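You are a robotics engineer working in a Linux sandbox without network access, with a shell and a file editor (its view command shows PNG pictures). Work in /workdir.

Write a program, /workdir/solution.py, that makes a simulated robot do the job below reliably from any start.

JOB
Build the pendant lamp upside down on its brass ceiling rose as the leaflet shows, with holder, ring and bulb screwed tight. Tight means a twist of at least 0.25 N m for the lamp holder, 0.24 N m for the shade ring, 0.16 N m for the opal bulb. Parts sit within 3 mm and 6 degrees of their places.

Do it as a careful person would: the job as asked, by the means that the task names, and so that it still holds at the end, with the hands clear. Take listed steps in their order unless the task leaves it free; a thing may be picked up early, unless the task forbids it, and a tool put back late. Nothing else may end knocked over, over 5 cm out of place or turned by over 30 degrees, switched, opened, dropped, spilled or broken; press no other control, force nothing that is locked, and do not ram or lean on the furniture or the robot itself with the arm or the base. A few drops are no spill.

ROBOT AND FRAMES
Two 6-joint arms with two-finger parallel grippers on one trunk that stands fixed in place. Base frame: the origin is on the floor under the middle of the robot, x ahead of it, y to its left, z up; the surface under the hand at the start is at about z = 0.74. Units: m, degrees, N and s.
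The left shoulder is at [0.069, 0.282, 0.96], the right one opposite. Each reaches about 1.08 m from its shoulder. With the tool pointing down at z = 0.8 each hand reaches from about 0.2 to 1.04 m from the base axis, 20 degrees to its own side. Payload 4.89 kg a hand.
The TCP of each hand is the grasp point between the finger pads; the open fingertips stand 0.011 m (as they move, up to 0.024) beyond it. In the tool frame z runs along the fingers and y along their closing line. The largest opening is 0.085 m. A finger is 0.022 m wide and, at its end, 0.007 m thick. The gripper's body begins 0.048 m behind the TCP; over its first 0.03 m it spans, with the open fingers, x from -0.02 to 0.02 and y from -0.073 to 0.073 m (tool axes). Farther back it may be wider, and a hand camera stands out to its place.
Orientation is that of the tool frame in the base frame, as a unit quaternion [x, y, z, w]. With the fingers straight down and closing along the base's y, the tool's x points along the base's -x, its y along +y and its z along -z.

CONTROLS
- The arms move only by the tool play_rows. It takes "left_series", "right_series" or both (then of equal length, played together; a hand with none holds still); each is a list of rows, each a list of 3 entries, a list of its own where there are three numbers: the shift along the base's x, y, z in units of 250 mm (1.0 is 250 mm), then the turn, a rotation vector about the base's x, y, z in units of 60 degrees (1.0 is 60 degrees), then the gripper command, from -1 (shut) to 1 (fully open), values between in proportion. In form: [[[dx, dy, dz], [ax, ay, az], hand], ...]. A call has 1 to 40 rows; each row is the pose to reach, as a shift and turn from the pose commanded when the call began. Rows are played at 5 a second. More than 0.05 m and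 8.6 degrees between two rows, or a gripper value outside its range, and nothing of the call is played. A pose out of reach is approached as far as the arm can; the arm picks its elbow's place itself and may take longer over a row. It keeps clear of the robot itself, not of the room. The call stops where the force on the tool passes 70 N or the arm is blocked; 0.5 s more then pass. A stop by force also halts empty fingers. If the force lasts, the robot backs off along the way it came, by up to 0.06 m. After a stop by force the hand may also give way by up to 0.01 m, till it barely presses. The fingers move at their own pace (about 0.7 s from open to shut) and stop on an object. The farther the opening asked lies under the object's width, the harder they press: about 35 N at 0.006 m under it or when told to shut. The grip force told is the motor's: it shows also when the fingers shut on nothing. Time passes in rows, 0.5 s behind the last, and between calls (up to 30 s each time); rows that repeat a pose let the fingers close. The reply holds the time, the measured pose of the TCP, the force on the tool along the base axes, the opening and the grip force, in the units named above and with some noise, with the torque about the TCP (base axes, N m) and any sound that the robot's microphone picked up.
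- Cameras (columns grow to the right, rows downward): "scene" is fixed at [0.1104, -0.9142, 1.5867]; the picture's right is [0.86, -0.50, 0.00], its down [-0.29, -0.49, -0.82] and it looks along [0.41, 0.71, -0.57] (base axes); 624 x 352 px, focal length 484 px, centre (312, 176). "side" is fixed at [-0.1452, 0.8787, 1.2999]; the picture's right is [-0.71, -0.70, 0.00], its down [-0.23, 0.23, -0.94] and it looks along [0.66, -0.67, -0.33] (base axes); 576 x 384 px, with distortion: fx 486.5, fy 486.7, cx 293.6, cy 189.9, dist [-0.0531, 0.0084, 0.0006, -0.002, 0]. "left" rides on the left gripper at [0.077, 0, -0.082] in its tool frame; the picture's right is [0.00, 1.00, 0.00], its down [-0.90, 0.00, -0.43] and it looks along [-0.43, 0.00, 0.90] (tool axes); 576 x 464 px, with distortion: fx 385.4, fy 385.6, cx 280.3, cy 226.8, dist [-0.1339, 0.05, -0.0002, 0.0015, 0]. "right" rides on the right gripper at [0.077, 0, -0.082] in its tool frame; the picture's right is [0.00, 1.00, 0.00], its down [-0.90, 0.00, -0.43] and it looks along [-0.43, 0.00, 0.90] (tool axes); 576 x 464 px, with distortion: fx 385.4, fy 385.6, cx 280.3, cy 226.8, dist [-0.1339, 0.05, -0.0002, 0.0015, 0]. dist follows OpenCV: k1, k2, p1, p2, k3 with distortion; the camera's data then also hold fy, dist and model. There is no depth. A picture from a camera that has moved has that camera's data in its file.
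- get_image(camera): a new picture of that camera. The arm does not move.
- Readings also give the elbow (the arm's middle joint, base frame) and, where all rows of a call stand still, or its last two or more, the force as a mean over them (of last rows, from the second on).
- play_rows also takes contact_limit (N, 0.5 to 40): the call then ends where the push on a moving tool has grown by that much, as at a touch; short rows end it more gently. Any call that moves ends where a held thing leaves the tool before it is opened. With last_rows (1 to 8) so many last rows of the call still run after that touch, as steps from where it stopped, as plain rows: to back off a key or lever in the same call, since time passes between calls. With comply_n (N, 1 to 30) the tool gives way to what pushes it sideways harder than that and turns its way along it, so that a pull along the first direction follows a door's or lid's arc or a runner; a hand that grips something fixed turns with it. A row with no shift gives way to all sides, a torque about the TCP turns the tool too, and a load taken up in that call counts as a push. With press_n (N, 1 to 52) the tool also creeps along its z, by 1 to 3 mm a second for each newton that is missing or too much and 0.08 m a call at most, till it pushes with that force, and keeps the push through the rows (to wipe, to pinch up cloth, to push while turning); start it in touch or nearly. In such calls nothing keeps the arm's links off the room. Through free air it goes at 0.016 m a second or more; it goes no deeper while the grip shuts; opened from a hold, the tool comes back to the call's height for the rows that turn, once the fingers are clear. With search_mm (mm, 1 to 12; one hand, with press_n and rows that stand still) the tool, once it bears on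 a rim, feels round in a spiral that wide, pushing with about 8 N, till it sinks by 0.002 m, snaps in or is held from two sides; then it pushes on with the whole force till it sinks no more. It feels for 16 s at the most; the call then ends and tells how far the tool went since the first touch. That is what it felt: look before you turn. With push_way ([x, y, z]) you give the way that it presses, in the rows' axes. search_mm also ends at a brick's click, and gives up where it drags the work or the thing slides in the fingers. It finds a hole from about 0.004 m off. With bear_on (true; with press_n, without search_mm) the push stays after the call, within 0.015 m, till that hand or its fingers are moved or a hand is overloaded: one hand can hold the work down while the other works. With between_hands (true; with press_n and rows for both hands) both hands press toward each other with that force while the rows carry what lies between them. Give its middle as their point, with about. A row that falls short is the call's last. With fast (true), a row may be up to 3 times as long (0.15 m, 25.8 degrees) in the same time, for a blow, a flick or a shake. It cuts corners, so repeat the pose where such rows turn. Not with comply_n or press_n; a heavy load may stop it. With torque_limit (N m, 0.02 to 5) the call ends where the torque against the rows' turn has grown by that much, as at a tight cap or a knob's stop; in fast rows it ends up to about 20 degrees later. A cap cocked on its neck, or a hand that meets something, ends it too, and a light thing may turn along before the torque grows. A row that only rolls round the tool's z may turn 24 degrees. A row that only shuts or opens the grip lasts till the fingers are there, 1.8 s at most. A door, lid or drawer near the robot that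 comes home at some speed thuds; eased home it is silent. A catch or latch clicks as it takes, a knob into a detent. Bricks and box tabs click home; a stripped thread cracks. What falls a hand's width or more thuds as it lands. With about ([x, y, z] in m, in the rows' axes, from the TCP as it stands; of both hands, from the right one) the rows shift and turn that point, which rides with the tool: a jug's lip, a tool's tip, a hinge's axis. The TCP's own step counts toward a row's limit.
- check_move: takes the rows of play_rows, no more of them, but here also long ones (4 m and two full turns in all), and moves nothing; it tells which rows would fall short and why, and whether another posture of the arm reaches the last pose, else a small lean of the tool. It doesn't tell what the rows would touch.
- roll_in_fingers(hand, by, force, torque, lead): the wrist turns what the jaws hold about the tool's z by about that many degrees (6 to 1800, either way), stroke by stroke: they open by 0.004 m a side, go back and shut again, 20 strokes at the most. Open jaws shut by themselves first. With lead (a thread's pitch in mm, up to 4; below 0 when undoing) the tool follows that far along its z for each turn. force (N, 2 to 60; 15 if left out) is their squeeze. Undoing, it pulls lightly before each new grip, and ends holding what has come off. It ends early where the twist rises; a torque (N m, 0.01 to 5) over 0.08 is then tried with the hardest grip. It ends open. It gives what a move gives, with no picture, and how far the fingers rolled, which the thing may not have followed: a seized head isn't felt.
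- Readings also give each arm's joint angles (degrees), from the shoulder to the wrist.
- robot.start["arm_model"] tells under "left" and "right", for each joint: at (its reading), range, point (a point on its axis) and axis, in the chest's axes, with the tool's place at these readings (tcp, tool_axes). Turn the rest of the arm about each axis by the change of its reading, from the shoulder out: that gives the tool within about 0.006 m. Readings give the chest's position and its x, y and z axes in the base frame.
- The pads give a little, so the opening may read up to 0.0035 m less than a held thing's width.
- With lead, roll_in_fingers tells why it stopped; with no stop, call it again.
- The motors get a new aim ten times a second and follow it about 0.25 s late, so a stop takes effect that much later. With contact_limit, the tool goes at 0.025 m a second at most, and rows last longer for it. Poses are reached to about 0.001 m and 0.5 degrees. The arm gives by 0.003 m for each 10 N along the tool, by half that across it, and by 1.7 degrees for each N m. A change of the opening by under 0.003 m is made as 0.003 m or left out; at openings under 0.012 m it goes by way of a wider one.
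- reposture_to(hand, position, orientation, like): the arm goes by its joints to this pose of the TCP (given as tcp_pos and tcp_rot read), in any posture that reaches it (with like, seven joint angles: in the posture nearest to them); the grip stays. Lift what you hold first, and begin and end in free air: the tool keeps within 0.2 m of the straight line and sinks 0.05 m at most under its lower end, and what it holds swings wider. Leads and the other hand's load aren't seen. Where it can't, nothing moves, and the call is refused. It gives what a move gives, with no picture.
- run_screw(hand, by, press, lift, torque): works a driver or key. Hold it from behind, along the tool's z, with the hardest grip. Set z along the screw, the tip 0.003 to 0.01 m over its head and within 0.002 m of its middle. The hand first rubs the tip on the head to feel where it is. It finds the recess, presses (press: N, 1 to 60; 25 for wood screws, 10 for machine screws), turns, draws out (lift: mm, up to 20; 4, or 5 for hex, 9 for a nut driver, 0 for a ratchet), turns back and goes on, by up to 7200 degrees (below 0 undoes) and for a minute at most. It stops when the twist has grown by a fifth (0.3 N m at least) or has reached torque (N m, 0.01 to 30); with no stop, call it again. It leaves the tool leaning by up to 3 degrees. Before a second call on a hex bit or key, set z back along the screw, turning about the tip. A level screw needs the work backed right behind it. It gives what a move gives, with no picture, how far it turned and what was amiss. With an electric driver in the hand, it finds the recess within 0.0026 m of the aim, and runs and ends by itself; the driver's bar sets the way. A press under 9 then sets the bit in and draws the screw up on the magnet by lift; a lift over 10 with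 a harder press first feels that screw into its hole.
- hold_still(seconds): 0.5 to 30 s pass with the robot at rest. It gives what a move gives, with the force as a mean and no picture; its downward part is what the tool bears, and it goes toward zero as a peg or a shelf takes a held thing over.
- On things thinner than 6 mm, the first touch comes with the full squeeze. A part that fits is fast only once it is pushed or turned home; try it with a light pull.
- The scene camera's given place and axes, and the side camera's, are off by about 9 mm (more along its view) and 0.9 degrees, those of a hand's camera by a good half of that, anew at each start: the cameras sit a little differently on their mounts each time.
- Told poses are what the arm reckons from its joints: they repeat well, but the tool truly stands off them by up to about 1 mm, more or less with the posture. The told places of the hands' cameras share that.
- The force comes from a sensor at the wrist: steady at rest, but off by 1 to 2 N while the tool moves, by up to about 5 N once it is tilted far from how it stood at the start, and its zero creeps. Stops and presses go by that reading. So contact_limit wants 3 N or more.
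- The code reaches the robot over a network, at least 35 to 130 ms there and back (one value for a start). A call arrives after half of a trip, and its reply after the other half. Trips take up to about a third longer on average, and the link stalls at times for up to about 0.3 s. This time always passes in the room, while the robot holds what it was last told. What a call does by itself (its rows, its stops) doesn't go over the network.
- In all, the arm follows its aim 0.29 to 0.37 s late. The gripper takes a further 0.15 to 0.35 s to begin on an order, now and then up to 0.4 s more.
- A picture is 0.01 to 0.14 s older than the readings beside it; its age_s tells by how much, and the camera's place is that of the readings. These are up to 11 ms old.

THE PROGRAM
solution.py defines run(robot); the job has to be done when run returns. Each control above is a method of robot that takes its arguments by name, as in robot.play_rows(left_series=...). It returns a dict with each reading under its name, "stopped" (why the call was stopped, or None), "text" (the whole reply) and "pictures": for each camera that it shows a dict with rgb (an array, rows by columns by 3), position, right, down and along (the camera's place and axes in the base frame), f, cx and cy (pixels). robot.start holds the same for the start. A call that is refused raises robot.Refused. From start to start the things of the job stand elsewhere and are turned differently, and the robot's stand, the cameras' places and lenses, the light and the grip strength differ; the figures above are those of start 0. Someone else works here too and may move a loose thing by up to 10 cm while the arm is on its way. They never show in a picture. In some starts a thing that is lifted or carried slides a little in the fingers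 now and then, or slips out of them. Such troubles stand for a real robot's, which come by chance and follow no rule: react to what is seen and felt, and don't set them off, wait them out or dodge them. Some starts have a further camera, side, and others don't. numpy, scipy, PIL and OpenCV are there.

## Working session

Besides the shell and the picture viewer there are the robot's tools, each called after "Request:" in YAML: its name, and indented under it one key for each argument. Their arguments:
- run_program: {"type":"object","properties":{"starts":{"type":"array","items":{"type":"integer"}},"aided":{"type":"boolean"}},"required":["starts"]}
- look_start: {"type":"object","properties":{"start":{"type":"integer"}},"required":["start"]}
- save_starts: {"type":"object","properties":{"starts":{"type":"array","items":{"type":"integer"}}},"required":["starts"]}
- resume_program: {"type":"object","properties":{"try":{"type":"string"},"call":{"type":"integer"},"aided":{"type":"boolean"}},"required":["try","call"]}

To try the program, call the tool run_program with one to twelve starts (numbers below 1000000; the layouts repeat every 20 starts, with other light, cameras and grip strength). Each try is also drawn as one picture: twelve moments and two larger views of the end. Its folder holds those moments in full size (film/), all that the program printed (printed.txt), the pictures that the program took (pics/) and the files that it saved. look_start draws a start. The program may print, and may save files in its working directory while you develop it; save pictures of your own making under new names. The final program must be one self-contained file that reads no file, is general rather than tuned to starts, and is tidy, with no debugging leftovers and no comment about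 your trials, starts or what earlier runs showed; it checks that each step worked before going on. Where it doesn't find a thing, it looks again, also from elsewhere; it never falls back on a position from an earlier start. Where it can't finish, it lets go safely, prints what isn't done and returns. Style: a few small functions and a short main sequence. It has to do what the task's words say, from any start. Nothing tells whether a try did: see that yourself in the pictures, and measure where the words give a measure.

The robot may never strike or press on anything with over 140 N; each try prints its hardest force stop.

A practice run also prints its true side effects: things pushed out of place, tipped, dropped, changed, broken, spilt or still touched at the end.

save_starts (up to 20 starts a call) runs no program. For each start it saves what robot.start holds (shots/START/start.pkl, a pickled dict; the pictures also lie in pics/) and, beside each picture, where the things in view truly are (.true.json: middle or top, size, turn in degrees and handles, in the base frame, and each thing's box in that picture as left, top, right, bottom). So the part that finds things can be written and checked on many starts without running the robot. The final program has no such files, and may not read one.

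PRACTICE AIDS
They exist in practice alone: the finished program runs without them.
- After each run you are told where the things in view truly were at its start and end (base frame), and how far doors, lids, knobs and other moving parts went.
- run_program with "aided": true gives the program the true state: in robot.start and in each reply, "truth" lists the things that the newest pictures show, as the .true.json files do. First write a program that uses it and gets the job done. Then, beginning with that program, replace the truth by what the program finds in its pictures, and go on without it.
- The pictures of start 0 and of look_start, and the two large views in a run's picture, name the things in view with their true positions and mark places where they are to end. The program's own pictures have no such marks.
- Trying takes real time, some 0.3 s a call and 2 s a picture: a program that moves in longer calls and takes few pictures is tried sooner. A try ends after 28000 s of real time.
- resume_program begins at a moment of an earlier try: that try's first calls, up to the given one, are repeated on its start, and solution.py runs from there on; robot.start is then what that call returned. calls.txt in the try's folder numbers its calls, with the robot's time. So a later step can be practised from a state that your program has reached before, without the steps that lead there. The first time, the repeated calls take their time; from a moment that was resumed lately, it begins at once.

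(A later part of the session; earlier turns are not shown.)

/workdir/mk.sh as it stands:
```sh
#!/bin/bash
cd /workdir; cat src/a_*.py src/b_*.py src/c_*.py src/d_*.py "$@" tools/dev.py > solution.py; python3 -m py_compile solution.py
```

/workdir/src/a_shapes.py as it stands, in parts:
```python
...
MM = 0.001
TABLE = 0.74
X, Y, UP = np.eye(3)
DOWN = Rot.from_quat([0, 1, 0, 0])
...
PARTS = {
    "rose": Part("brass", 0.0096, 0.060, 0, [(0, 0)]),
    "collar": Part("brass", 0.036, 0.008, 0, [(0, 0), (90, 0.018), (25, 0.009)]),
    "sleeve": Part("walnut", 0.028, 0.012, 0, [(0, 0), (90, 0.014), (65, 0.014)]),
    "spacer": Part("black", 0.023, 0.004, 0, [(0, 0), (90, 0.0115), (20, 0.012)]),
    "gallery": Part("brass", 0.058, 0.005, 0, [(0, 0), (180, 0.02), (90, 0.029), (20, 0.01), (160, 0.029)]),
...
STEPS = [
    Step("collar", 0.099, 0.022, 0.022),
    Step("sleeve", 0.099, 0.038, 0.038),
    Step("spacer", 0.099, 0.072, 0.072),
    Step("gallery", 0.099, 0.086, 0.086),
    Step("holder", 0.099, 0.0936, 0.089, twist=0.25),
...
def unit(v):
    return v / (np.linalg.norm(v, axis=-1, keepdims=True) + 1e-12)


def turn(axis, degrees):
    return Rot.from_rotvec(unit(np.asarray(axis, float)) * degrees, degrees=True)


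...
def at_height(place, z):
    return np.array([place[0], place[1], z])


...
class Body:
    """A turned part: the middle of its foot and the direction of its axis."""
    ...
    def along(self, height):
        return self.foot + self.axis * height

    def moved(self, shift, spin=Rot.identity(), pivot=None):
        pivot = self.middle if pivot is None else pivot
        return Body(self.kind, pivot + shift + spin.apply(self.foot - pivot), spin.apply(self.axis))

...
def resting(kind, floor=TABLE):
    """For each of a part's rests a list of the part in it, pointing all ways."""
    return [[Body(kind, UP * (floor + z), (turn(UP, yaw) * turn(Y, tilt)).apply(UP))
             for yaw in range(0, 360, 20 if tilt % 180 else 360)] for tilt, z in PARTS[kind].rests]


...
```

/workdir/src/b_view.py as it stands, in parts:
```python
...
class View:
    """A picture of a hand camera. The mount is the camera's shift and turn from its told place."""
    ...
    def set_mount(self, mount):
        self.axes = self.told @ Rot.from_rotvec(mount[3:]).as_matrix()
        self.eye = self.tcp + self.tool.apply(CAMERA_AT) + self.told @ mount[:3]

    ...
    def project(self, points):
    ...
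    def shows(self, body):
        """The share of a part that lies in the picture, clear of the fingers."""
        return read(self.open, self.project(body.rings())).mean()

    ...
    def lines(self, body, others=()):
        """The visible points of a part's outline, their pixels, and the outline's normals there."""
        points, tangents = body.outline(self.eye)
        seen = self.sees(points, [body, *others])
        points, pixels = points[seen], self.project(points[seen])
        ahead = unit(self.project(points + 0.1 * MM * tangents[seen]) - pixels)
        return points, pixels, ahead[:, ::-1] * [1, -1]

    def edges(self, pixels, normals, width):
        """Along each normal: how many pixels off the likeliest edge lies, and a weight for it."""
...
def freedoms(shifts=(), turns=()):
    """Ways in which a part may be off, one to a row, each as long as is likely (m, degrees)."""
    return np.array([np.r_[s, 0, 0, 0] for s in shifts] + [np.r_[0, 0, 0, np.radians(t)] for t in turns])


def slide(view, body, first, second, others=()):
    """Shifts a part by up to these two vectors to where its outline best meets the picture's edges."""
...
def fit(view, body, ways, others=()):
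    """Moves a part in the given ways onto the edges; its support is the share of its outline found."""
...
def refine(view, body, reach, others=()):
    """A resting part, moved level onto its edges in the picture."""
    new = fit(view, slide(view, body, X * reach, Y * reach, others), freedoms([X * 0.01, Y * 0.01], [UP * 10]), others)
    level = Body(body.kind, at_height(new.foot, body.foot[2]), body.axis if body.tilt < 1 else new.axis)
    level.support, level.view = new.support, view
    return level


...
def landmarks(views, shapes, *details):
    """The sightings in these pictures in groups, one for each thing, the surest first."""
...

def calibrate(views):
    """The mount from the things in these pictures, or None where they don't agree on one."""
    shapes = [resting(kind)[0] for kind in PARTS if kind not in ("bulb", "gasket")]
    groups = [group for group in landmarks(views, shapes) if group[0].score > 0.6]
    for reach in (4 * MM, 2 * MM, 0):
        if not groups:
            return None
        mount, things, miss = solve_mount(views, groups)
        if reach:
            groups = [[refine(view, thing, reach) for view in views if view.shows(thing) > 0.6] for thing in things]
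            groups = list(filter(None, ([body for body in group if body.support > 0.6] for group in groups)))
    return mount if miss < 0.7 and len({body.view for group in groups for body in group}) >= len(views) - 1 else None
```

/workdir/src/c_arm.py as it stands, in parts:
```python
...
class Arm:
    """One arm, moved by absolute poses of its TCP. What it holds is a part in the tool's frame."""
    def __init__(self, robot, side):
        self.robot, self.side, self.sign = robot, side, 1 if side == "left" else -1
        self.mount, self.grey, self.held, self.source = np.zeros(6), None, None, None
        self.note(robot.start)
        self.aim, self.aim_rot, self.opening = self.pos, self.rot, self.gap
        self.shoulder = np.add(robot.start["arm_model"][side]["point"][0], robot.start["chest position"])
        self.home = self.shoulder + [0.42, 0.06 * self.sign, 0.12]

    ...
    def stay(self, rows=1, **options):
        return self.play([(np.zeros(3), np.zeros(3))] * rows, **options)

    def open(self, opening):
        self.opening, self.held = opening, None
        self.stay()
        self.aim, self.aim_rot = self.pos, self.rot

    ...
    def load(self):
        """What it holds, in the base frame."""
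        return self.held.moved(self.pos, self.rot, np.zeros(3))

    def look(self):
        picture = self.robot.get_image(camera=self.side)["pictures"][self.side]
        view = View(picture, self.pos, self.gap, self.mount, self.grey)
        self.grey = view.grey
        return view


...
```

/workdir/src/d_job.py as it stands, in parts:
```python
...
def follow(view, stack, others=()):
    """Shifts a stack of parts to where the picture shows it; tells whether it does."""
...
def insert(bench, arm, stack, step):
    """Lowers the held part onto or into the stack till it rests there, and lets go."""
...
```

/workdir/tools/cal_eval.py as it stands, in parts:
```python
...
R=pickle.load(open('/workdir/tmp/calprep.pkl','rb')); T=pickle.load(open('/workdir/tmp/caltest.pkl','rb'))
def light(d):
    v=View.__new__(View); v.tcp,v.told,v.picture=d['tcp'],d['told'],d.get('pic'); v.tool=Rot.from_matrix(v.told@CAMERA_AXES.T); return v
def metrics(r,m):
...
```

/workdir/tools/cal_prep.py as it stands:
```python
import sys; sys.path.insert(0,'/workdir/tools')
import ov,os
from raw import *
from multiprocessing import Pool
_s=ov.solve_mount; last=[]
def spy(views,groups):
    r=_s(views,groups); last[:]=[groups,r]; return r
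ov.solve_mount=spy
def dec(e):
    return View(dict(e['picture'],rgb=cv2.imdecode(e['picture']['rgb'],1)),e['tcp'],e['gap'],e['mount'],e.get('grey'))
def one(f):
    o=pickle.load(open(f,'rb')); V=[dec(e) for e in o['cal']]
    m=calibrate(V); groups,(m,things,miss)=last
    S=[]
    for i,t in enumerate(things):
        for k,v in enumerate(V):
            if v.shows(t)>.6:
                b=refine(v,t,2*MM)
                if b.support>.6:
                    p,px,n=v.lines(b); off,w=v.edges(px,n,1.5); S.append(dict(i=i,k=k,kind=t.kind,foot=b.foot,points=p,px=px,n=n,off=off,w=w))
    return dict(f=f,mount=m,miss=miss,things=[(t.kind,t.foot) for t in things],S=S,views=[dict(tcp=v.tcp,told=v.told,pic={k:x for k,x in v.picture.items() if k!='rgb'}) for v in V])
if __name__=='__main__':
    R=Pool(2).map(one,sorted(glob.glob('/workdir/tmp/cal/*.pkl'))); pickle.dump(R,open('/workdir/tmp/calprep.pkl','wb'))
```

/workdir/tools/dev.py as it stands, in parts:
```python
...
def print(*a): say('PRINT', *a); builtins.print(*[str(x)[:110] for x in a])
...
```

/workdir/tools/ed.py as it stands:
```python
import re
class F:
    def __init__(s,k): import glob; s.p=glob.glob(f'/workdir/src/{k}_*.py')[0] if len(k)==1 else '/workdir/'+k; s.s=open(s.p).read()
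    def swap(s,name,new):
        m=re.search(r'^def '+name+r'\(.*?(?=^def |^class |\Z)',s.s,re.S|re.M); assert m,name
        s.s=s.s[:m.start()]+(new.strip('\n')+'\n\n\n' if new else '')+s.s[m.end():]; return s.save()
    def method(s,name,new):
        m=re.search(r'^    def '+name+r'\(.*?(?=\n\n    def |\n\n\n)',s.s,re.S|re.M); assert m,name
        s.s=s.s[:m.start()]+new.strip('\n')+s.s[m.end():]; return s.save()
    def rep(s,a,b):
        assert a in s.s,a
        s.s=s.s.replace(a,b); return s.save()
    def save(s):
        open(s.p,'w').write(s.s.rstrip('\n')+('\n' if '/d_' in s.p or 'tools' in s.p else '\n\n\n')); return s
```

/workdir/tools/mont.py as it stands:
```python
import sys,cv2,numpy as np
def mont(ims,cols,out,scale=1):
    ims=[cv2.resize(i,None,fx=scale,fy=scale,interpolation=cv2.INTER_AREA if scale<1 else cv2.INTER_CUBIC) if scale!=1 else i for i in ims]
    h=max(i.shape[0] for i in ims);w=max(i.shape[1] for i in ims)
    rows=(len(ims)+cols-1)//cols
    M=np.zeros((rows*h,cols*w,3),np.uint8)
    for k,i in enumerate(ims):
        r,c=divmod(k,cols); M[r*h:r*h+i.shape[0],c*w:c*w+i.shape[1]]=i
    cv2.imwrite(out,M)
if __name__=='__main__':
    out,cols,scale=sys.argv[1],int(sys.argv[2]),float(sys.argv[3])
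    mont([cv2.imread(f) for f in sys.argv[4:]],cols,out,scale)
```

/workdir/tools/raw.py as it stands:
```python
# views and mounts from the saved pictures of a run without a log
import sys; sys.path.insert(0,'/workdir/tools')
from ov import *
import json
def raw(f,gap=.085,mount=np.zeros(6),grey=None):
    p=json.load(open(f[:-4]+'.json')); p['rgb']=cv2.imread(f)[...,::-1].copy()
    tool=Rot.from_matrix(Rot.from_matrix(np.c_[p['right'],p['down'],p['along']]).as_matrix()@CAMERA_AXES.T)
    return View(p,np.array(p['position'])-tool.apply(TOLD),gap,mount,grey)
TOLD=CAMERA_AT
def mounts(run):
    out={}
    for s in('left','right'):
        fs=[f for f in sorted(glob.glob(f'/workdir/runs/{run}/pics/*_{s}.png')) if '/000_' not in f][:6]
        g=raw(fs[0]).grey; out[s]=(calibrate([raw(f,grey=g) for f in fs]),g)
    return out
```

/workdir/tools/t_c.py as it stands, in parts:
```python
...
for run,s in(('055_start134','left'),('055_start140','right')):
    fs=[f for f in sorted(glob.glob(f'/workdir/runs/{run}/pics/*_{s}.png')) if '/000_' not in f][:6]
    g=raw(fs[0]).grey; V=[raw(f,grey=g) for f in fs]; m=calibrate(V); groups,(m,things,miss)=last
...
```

```bash
cd /workdir; python3 - <<'E'
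import sys; sys.path.insert(0,'tools')
from ed import F
b=F('b')
b.swap('solve_mount','''
def marks(body, width):
    """Points of a sighted thing, their pixels, and the weighted ways in which these count.

    They are its middle and, in a close picture, its outline as found within so many pixels.
    """
    view, middle = body.view, np.array([body.along(0.015)] * 2)
    if not width or np.linalg.norm(view.eye - body.foot) > 0.3:
        return middle, view.project(middle), np.eye(2)
    points, pixels, normals = view.lines(body)
    offsets, strength = view.edges(pixels, normals, width)
    return points, pixels + normals * offsets[:, None], 0.2 * normals * strength[:, None]


def solve_mount(views, groups, width):
    """The camera's mount with which each thing shows at one place from all sides, the things, and the usual miss."""
    seen = [(i, body, *marks(body, width)) for i, group in enumerate(groups) for body in group]

    def misses(guess):
        for view in views:
            view.set_mount(guess[:6])
        places, found = guess[6:].reshape(-1, 2), [guess[:6] * 30]
        for i, body, points, pixels, ways in seen:
            shown = body.view.project(points + at_height(places[i] - body.foot[:2], 0))
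            found.append(((shown - pixels) * ways).sum(1))
        return np.concatenate(found)

    first = np.concatenate([np.zeros(6)] + [group[0].foot[:2] for group in groups])
    best = least_squares(misses, first, loss="soft_l1", f_scale=0.3, x_scale=MM).x
    things = [group[0].moved(at_height(place - group[0].foot[:2], 0))
              for group, place in zip(groups, best[6:].reshape(-1, 2))]
    return best[:6], things, np.percentile(abs(misses(best)), 80)
''')
b.swap('calibrate','''
def calibrate(views):
    """The mount from the things in these pictures, or None where they don't agree on one."""
    shapes = [resting(kind)[0] for kind in PARTS if kind not in ("bulb", "gasket")]
    groups, misses = [group for group in landmarks(views, shapes) if group[0].score > 0.6], []
    for width, reach in (0, 4 * MM), (0, 2 * MM), (0, 0), (3, MM), (1.5, 0):
        if not groups:
            return None
        mount, things, miss = solve_mount(views, groups, width)
        misses.append(miss)
        if reach:
            groups = [[refine(view, thing, reach) for view in views if view.shows(thing) > 0.6] for thing in things]
            groups = list(filter(None, ([body for body in group if body.support > 0.6] for group in groups)))
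    used = {body.view for body in chain(*groups)}
    return mount if max(misses[2:]) < 0.7 and len(used) >= len(views) - 1 else None
''')
F('c').rep('''    def look(self):
''','''    def look(self):
        """A picture from the hand's camera, once the arm has come to rest."""
        self.stay()
''')
E
cd tools; cat > t_r.py <<'E'
from cal_eval import *
Body.__repr__ = lambda b: f"<{b.kind} {((b.foot-UP*TABLE)*1000).round(1)} s{b.support:.2f}>"
for n,s in((134,'left'),(140,'right')):
    run=f'055_start{n}'; E=[e for e in load(f'056_start{n}') if e['side']==s]
    fs=[f for f in sorted(glob.glob(f'/workdir/runs/{run}/pics/*_{s}.png')) if '/000_' not in f]
    g=raw(fs[0]).grey
    def mk(f,gap=.085,m=np.zeros(6)):
        w=raw(f); p=w.picture; e=min(E,key=lambda e:np.linalg.norm(np.subtract(e['picture']['position'],p['position']))+np.linalg.norm(np.subtract(e['picture']['right'],p['right'])))
        return View(p,np.array(p['position'])-(w.tool*view(e).tool.inv()).apply(e['picture']['position']-e['tcp']),gap,m,g)
    m=calibrate([mk(f) for f in fs[:6]]); print(n,(m*1000).round(1),(calibrate([view(e) for e in E[:6]])*1000).round(1))
    F=lambda i:[f for f in fs if f'/{i}_' in f][0]
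    if n==134:
        v=mk(F(398),.019,m); b=refine(v,Body('gasket',[.805,.118,.755]),8*MM)
        for _ in range(4): b=fit(v,b,freedoms(np.eye(3)*5*MM))
        print('   ',b)
    else:
      lamp=[Body('rose',[.705,-.063,TABLE])]; lamp+=[Body(s.kind,lamp[0].along(s.seat)) for s in STEPS[:4]]
      for i in (309,321,344,346,348,352,354):
        v=mk(F(i),.06,m); ok=follow(v,lamp,[Body('holder',lamp[0].along(.0936))]); h=Body('holder',lamp[0].along(.089))
        print('   ',i,ok,lamp[0],fit(v,slide(v,h,UP*3*MM,v.tool.apply(Y)*MM,lamp),freedoms([X*MM,Y*MM,UP*3*MM]),lamp))
E
sed -i 's/^def spy(views,groups):/def spy(views,groups,*a):/; s/r=_s(views,groups)/r=_s(views,groups,*a)/' cal_prep.py; python3 t_r.py
cat > cal_all.py <<'E'
from cal_eval import *
def go(r):
    m=calibrate([dec(e) for e in pickle.load(open(r['f'],'rb'))['cal']])
    return m
ms=Pool(2).map(go,R); pickle.dump({r['f']:m for r,m in zip(R,ms)},open('/workdir/tmp/newm.pkl','wb')); print('none',[r['f'] for r,m in zip(R,ms) if m is None])
M=np.array([metrics(r,m) if m is not None else [np.nan]*4 for r,m in zip(R,ms)]); D=M-np.nanmedian(M,0)
print('med',np.nanmedian(M,0).round(2),'sd',np.nanstd(D,0).round(2),'max',np.nanmax(abs(D),0).round(2),[R[i]['f'][-8:-4] for i in np.nanargmax(abs(D),0)])
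E
time OMP_NUM_THREADS=1 python3 cal_all.py
```

```text
none ['/workdir/tmp/cal/115l.pkl', '/workdir/tmp/cal/39l.pkl']
med [0.75 0.2  0.02 0.06] sd [0.26 0.36 0.43 0.14] max [0.66 1.51 1.61 0.41] ['127l', '127l', '/47l', '/68l']Traceback (most recent call last):
  File "/workdir/tools/t_r.py", line 10, in <module>
    m=calibrate([mk(f) for f in fs[:6]]); print(n,(m*1000).round(1),(calibrate([view(e) for e in E[:6]])*1000).round(1))
                                                                     ~~~~~~~~~~~~~~~~~~~~~~~~~~~~~~~~~~~^~~~~
TypeError: unsupported operand type(s) for *: 'NoneType' and 'int'

real	4m43.629s
user	8m41.685s
sys	0m2.617s
```

```bash
cd /workdir/tools; sed -i 's/for e in E\[:6\]\]/for e in [e for e in E if not e["mount"].any()][-6:]]/' t_r.py; python3 t_r.py; cat > t_c.py <<'E'
from cal_eval import *
import cal_prep
_s=ov.solve_mount
def spy(views,groups,w):
    r=_s(views,groups,w); print('  ',w,(r[0]*1000).round(1),round(r[2],2),[(g[0].kind,[views.index(b.view) for b in g]) for g in groups if any(views.index(b.view)>2 for b in g)]); return r
ov.solve_mount=spy
for n in('115l','39l'):
    o=pickle.load(open(f'/workdir/tmp/cal/{n}.pkl','rb')); print(n,(o['mount']*1000).round(1)); calibrate([dec(e) for e in o['cal']])
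print(134); calibrate([view(e) for e in load('056_start134')[:6]])
E
python3 t_c.py
```

```text
134 [ 2.9 -0.4 -6.2  8.2 -1.9  0. ] [ 3.  -1.5 -5.2  4.3 -1.5  0.3]
    <gasket [804.  118.6  16.7] s0.86>
140 [ 1.2 -5.3 -0.1 -3.9 -5.1  8.1] [ 1.1 -5.8 -0.3 -6.2 -4.4  6.7]
    309 True <rose [705.2 -61.8   0. ] s0.00> <holder [704.7 -61.9  89.2] s0.74>
    321 True <rose [705.8 -61.3   0. ] s0.00> <holder [705.9 -60.8  88.5] s0.79>
    344 True <rose [705.7 -60.8   0. ] s0.00> <holder [706.3 -60.5  88.7] s0.75>
    346 True <rose [705.9 -60.8   0. ] s0.00> <holder [706.6 -61.   88.7] s0.74>
    348 True <rose [705.8 -60.4   0. ] s0.00> <holder [706.1 -60.7  89. ] s0.81>
    352 True <rose [705.7 -60.6   0. ] s0.00> <holder [706.2 -60.2  88.7] s0.75>
    354 True <rose [706.1 -60.8   0. ] s0.00> <holder [706.7 -61.   88.6] s0.75>
115l [ -2.7  -0.  -11.2  -0.1   3.6   1.7]
   0 [ -1.8  -0.3 -11.3  -0.    2.3   0.6] 0.21 [('spacer', [0, 2, 5]), ('collar', [2, 3])]
   0 [ -3.    2.3 -11.1   3.6   2.2   1.5] 0.1 [('collar', [2, 3])]
   0 [ -2.7  -0.  -11.2  -0.1   3.6   1.7] 0.12 [('spacer', [0, 2, 5]), ('collar', [2, 3])]
   3 [ -3.9  -0.8 -11.   -0.2   9.8   3. ] 0.16 [('spacer', [0, 2, 5]), ('collar', [2, 3])]
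   1.5 [ -4.9   5.3 -10.5  10.5   3.    1.7] 0.1 [('collar', [2, 3])]
39l [-0.5 -2.1  5.1  1.3 14.1 -2.3]
   0 [ 0.1 -0.8  5.   0.2 12.6 -2.3] 0.14 []
   0 [ 0.1 -0.8  5.2  0.7 13.7 -2.3] 0.12 []
   0 [ 0.1 -0.8  5.3  0.6 13.9 -2.3] 0.11 []
   3 [ 0.1 -0.8  5.3  0.6 14.2 -2.4] 0.11 []
   1.5 [ 0.1 -0.8  5.3  0.9 13.9 -2.4] 0.12 []
134
   0 [ 2.3 -5.6 -6.9 -2.5 -1.6  0.9] 0.21 [('collar', [0, 1, 2, 5])]
   0 [-0.   0.8 -6.1  0.3  0.2  1.4] 0.19 []
   0 [-0.   0.8 -6.1  1.   0.4  1.4] 0.19 []
   3 [-0.   0.8 -6.2  1.3  0.6  1.5] 0.19 []
   1.5 [-0.   0.8 -6.1  0.5  0.4  1.4] 0.19 []
```

```bash
cd /workdir/tools; cat > t_c.py <<'E'
from cal_eval import *
import collections
G=collections.defaultdict(list)
for r in R:
    V=[light(d) for d in r['views']]
    for s in r['S']:
        if s['k']>2 and s['kind']=='rose':
            v=V[s['k']]; v.set_mount(r['mount']); p=s['points']; rel=p-s['foot']; rad=unit(rel*[1,1,0]); rr=np.hypot(*rel[:,:2].T)*1000
            J=np.c_[((v.project(p+rad*MM)-s['px'])*s['n']).sum(1),((v.project(p+UP*MM)-s['px'])*s['n']).sum(1)]
            for j,o,w,a,z in zip(J,s['off'],s['w'],rr,rel[:,2]*1000):
                G[(round(a,1),round(z,1) if a>5 or z>97 else 50)].append([*j,o,w*(abs(o)<1.2)])
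for k,a in sorted(G.items()):
    a=np.array(a)
    if len(a)>1500: print(k,len(a),a[:,3].mean().round(2),np.linalg.lstsq(np.r_[a[:,:2]*a[:,3:],np.eye(2)],np.r_[a[:,2]*a[:,3],0,0],rcond=None)[0].round(2))
E
python3 t_c.py
```

```text
(np.float64(4.3), np.float64(99.0)) 8668 0.75 [-0.09 -0.17]
(np.float64(4.8), 50) 20970 0.88 [0.06 1.44]
(np.float64(4.8), np.float64(97.6)) 1805 0.83 [ 0.06 -0.81]
(np.float64(20.1), np.float64(21.9)) 19891 0.93 [-0.02 -0.36]
(np.float64(22.0), np.float64(19.0)) 21503 0.97 [-0.01  0.07]
(np.float64(54.6), np.float64(0.5)) 9211 0.81 [-0.29 -1.1 ]
(np.float64(55.1), np.float64(11.7)) 48704 0.99 [-0.06 -0.11]
```

```bash
cd /workdir; cat > tools/x_peek.py <<'E'

def run(robot):
    a = Arm(robot, 'right'); p = robot.start['pictures']['right']; v = View(p, a.pos, a.gap, np.zeros(6))
    print(a.pos, a.gap, p['position'], (v.tool.inv().apply(np.array(p['position']) - a.pos) * 1000).round(1))
    for xy, z, yaw in [((.707, -.062), .885, y) for y in (-80, 0, 80)]:
        a.go(np.array([.6, -.2, 1.0]), turn(UP, yaw) * DOWN); v = a.look()
        print((v.tool.inv().apply(np.array(v.picture['position']) - a.pos) * 1000).round(1))
E
./mk.sh tools/x_peek.py; cat runs/055_start140/pics/344_right.json | cut -c1-60; python3 - <<'E'
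import sys; sys.path.insert(0,'/workdir/tools')
from ov import *
print(*[(e['side'][0],(view(e).tool.inv().apply(np.array(e['picture']['position'])-e['tcp'])*1000).round(1)) for e in load('056_start140') if e.get('inspect')==4][-3:])
E
```

```text
{"position": [0.6329, -0.0866, 1.0002], "right": [-0.3202, 0
('l', array([ 76.4,  -1.3, -81.2])) ('l', array([ 75.7,   0.8, -81.2])) ('l', array([ 76.8,   1.5, -80.9]))
```

Request:
resume_program:
  try: "055_start140"
  call: 344

```text
start 140: the program crashed; ended at 626 s after 0 calls; force stops 0; side effects: none; picture: runs/057_start140/film.png
truly, at the start (base frame, m): brass ceiling rose middle [0.707, -0.062, 0.789], turned -17.0 degrees; brass collar middle [0.547, 0.011, 0.748], turned 63.0 degrees; walnut sleeve middle [0.785, 0.295, 0.757], turned -116.0 degrees; knurled spacer middle [0.641, 0.339, 0.747], turned -71.0 degrees; brass gallery middle [0.633, 0.101, 0.75], turned -91.0 degrees; shade gasket middle [0.793, 0.187, 0.757], turned -110.0 degrees; shade gasket middle [0.761, 0.101, 0.757], turned -110.0 degrees; green glass shade middle [0.734, -0.273, 0.764], turned -11.0 degrees; lamp holder middle [0.59, 0.266, 0.768], turned 88.0 degrees; shade ring middle [0.532, 0.115, 0.747], turned -116.0 degrees; opal bulb middle [0.535, -0.22, 0.761], turned -105.0 degrees; bulb holder middle [0.565, -0.31, 0.752], turned -90.0 degrees; gasket holder middle [0.777, 0.144, 0.747], turned -110.0 degrees
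truly, at the end (base frame, m): brass ceiling rose middle [0.706, -0.06, 0.789], turned -35.0 degrees; brass collar middle [0.706, -0.06, 0.77], turned 24.0 degrees; walnut sleeve middle [0.706, -0.061, 0.795], turned -159.0 degrees; knurled spacer middle [0.706, -0.06, 0.819], turned -158.0 degrees; brass gallery middle [0.705, -0.06, 0.836], turned -123.0 degrees; shade gasket middle [0.793, 0.187, 0.757], turned -110.0 degrees; shade gasket middle [0.761, 0.101, 0.757], turned -110.0 degrees; green glass shade middle [0.734, -0.273, 0.764], turned -11.0 degrees; lamp holder middle [0.706, -0.06, 0.857], turned 33.0 degrees; shade ring middle [0.532, 0.115, 0.747], turned -116.0 degrees; opal bulb middle [0.564, -0.31, 0.781], turned 177.0 degrees; bulb holder middle [0.564, -0.31, 0.752], turned -90.0 degrees; pendant leaflet middle [1.002, -0.141, 0.873], turned -94.0 degrees
Traceback (most recent call last):
  File "solution.py", line 1337, in run
    _run(robot)
    ~~~~^^^^^^^
  File "solution.py", line 1275, in run
    a = Arm(robot, 'right'); p = robot.start['pictures']['right']; v = View(p, a.pos, a.gap, np.zeros(6))
                                 ~~~~~~~~~~~~~~~~~~~~~~~^^^^^^^^^
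KeyError: 'right'
```

```bash
cd /workdir && ls && wc -l src/* && cat final.sh mk.sh && cat tools/ed.py
```

```text
__pycache__
dr.sh
final.sh
last.sh
mk.sh
old
pics
runs
sh.sh
shots
solution.py
src
start0
tmp
tools
tr.sh
  199 src/a_shapes.py
  296 src/b_view.py
  172 src/c_arm.py
  605 src/d_job.py
 1272 total
#!/bin/bash
cd /workdir; cat src/a_*.py src/b_*.py src/c_*.py src/d_*.py > solution.py; python3 -m py_compile solution.py; wc -l solution.py; md5sum solution.py
#!/bin/bash
cd /workdir; cat src/a_*.py src/b_*.py src/c_*.py src/d_*.py "$@" tools/dev.py > solution.py; python3 -m py_compile solution.py
import re
class F:
    def __init__(s,k): import glob; s.p=glob.glob(f'/workdir/src/{k}_*.py')[0] if len(k)==1 else '/workdir/'+k; s.s=open(s.p).read()
    def swap(s,name,new):
        m=re.search(r'^def '+name+r'\(.*?(?=^def |^class |\Z)',s.s,re.S|re.M); assert m,name
        s.s=s.s[:m.start()]+(new.strip('\n')+'\n\n\n' if new else '')+s.s[m.end():]; return s.save()
    def method(s,name,new):
        m=re.search(r'^    def '+name+r'\(.*?(?=\n\n    def |\n\n\n)',s.s,re.S|re.M); assert m,name
        s.s=s.s[:m.start()]+new.strip('\n')+s.s[m.end():]; return s.save()
    def rep(s,a,b):
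        assert a in s.s,a
        s.s=s.s.replace(a,b); return s.save()
    def save(s):
        open(s.p,'w').write(s.s.rstrip('\n')+('\n' if '/d_' in s.p or 'tools' in s.p else '\n\n\n')); return s
```

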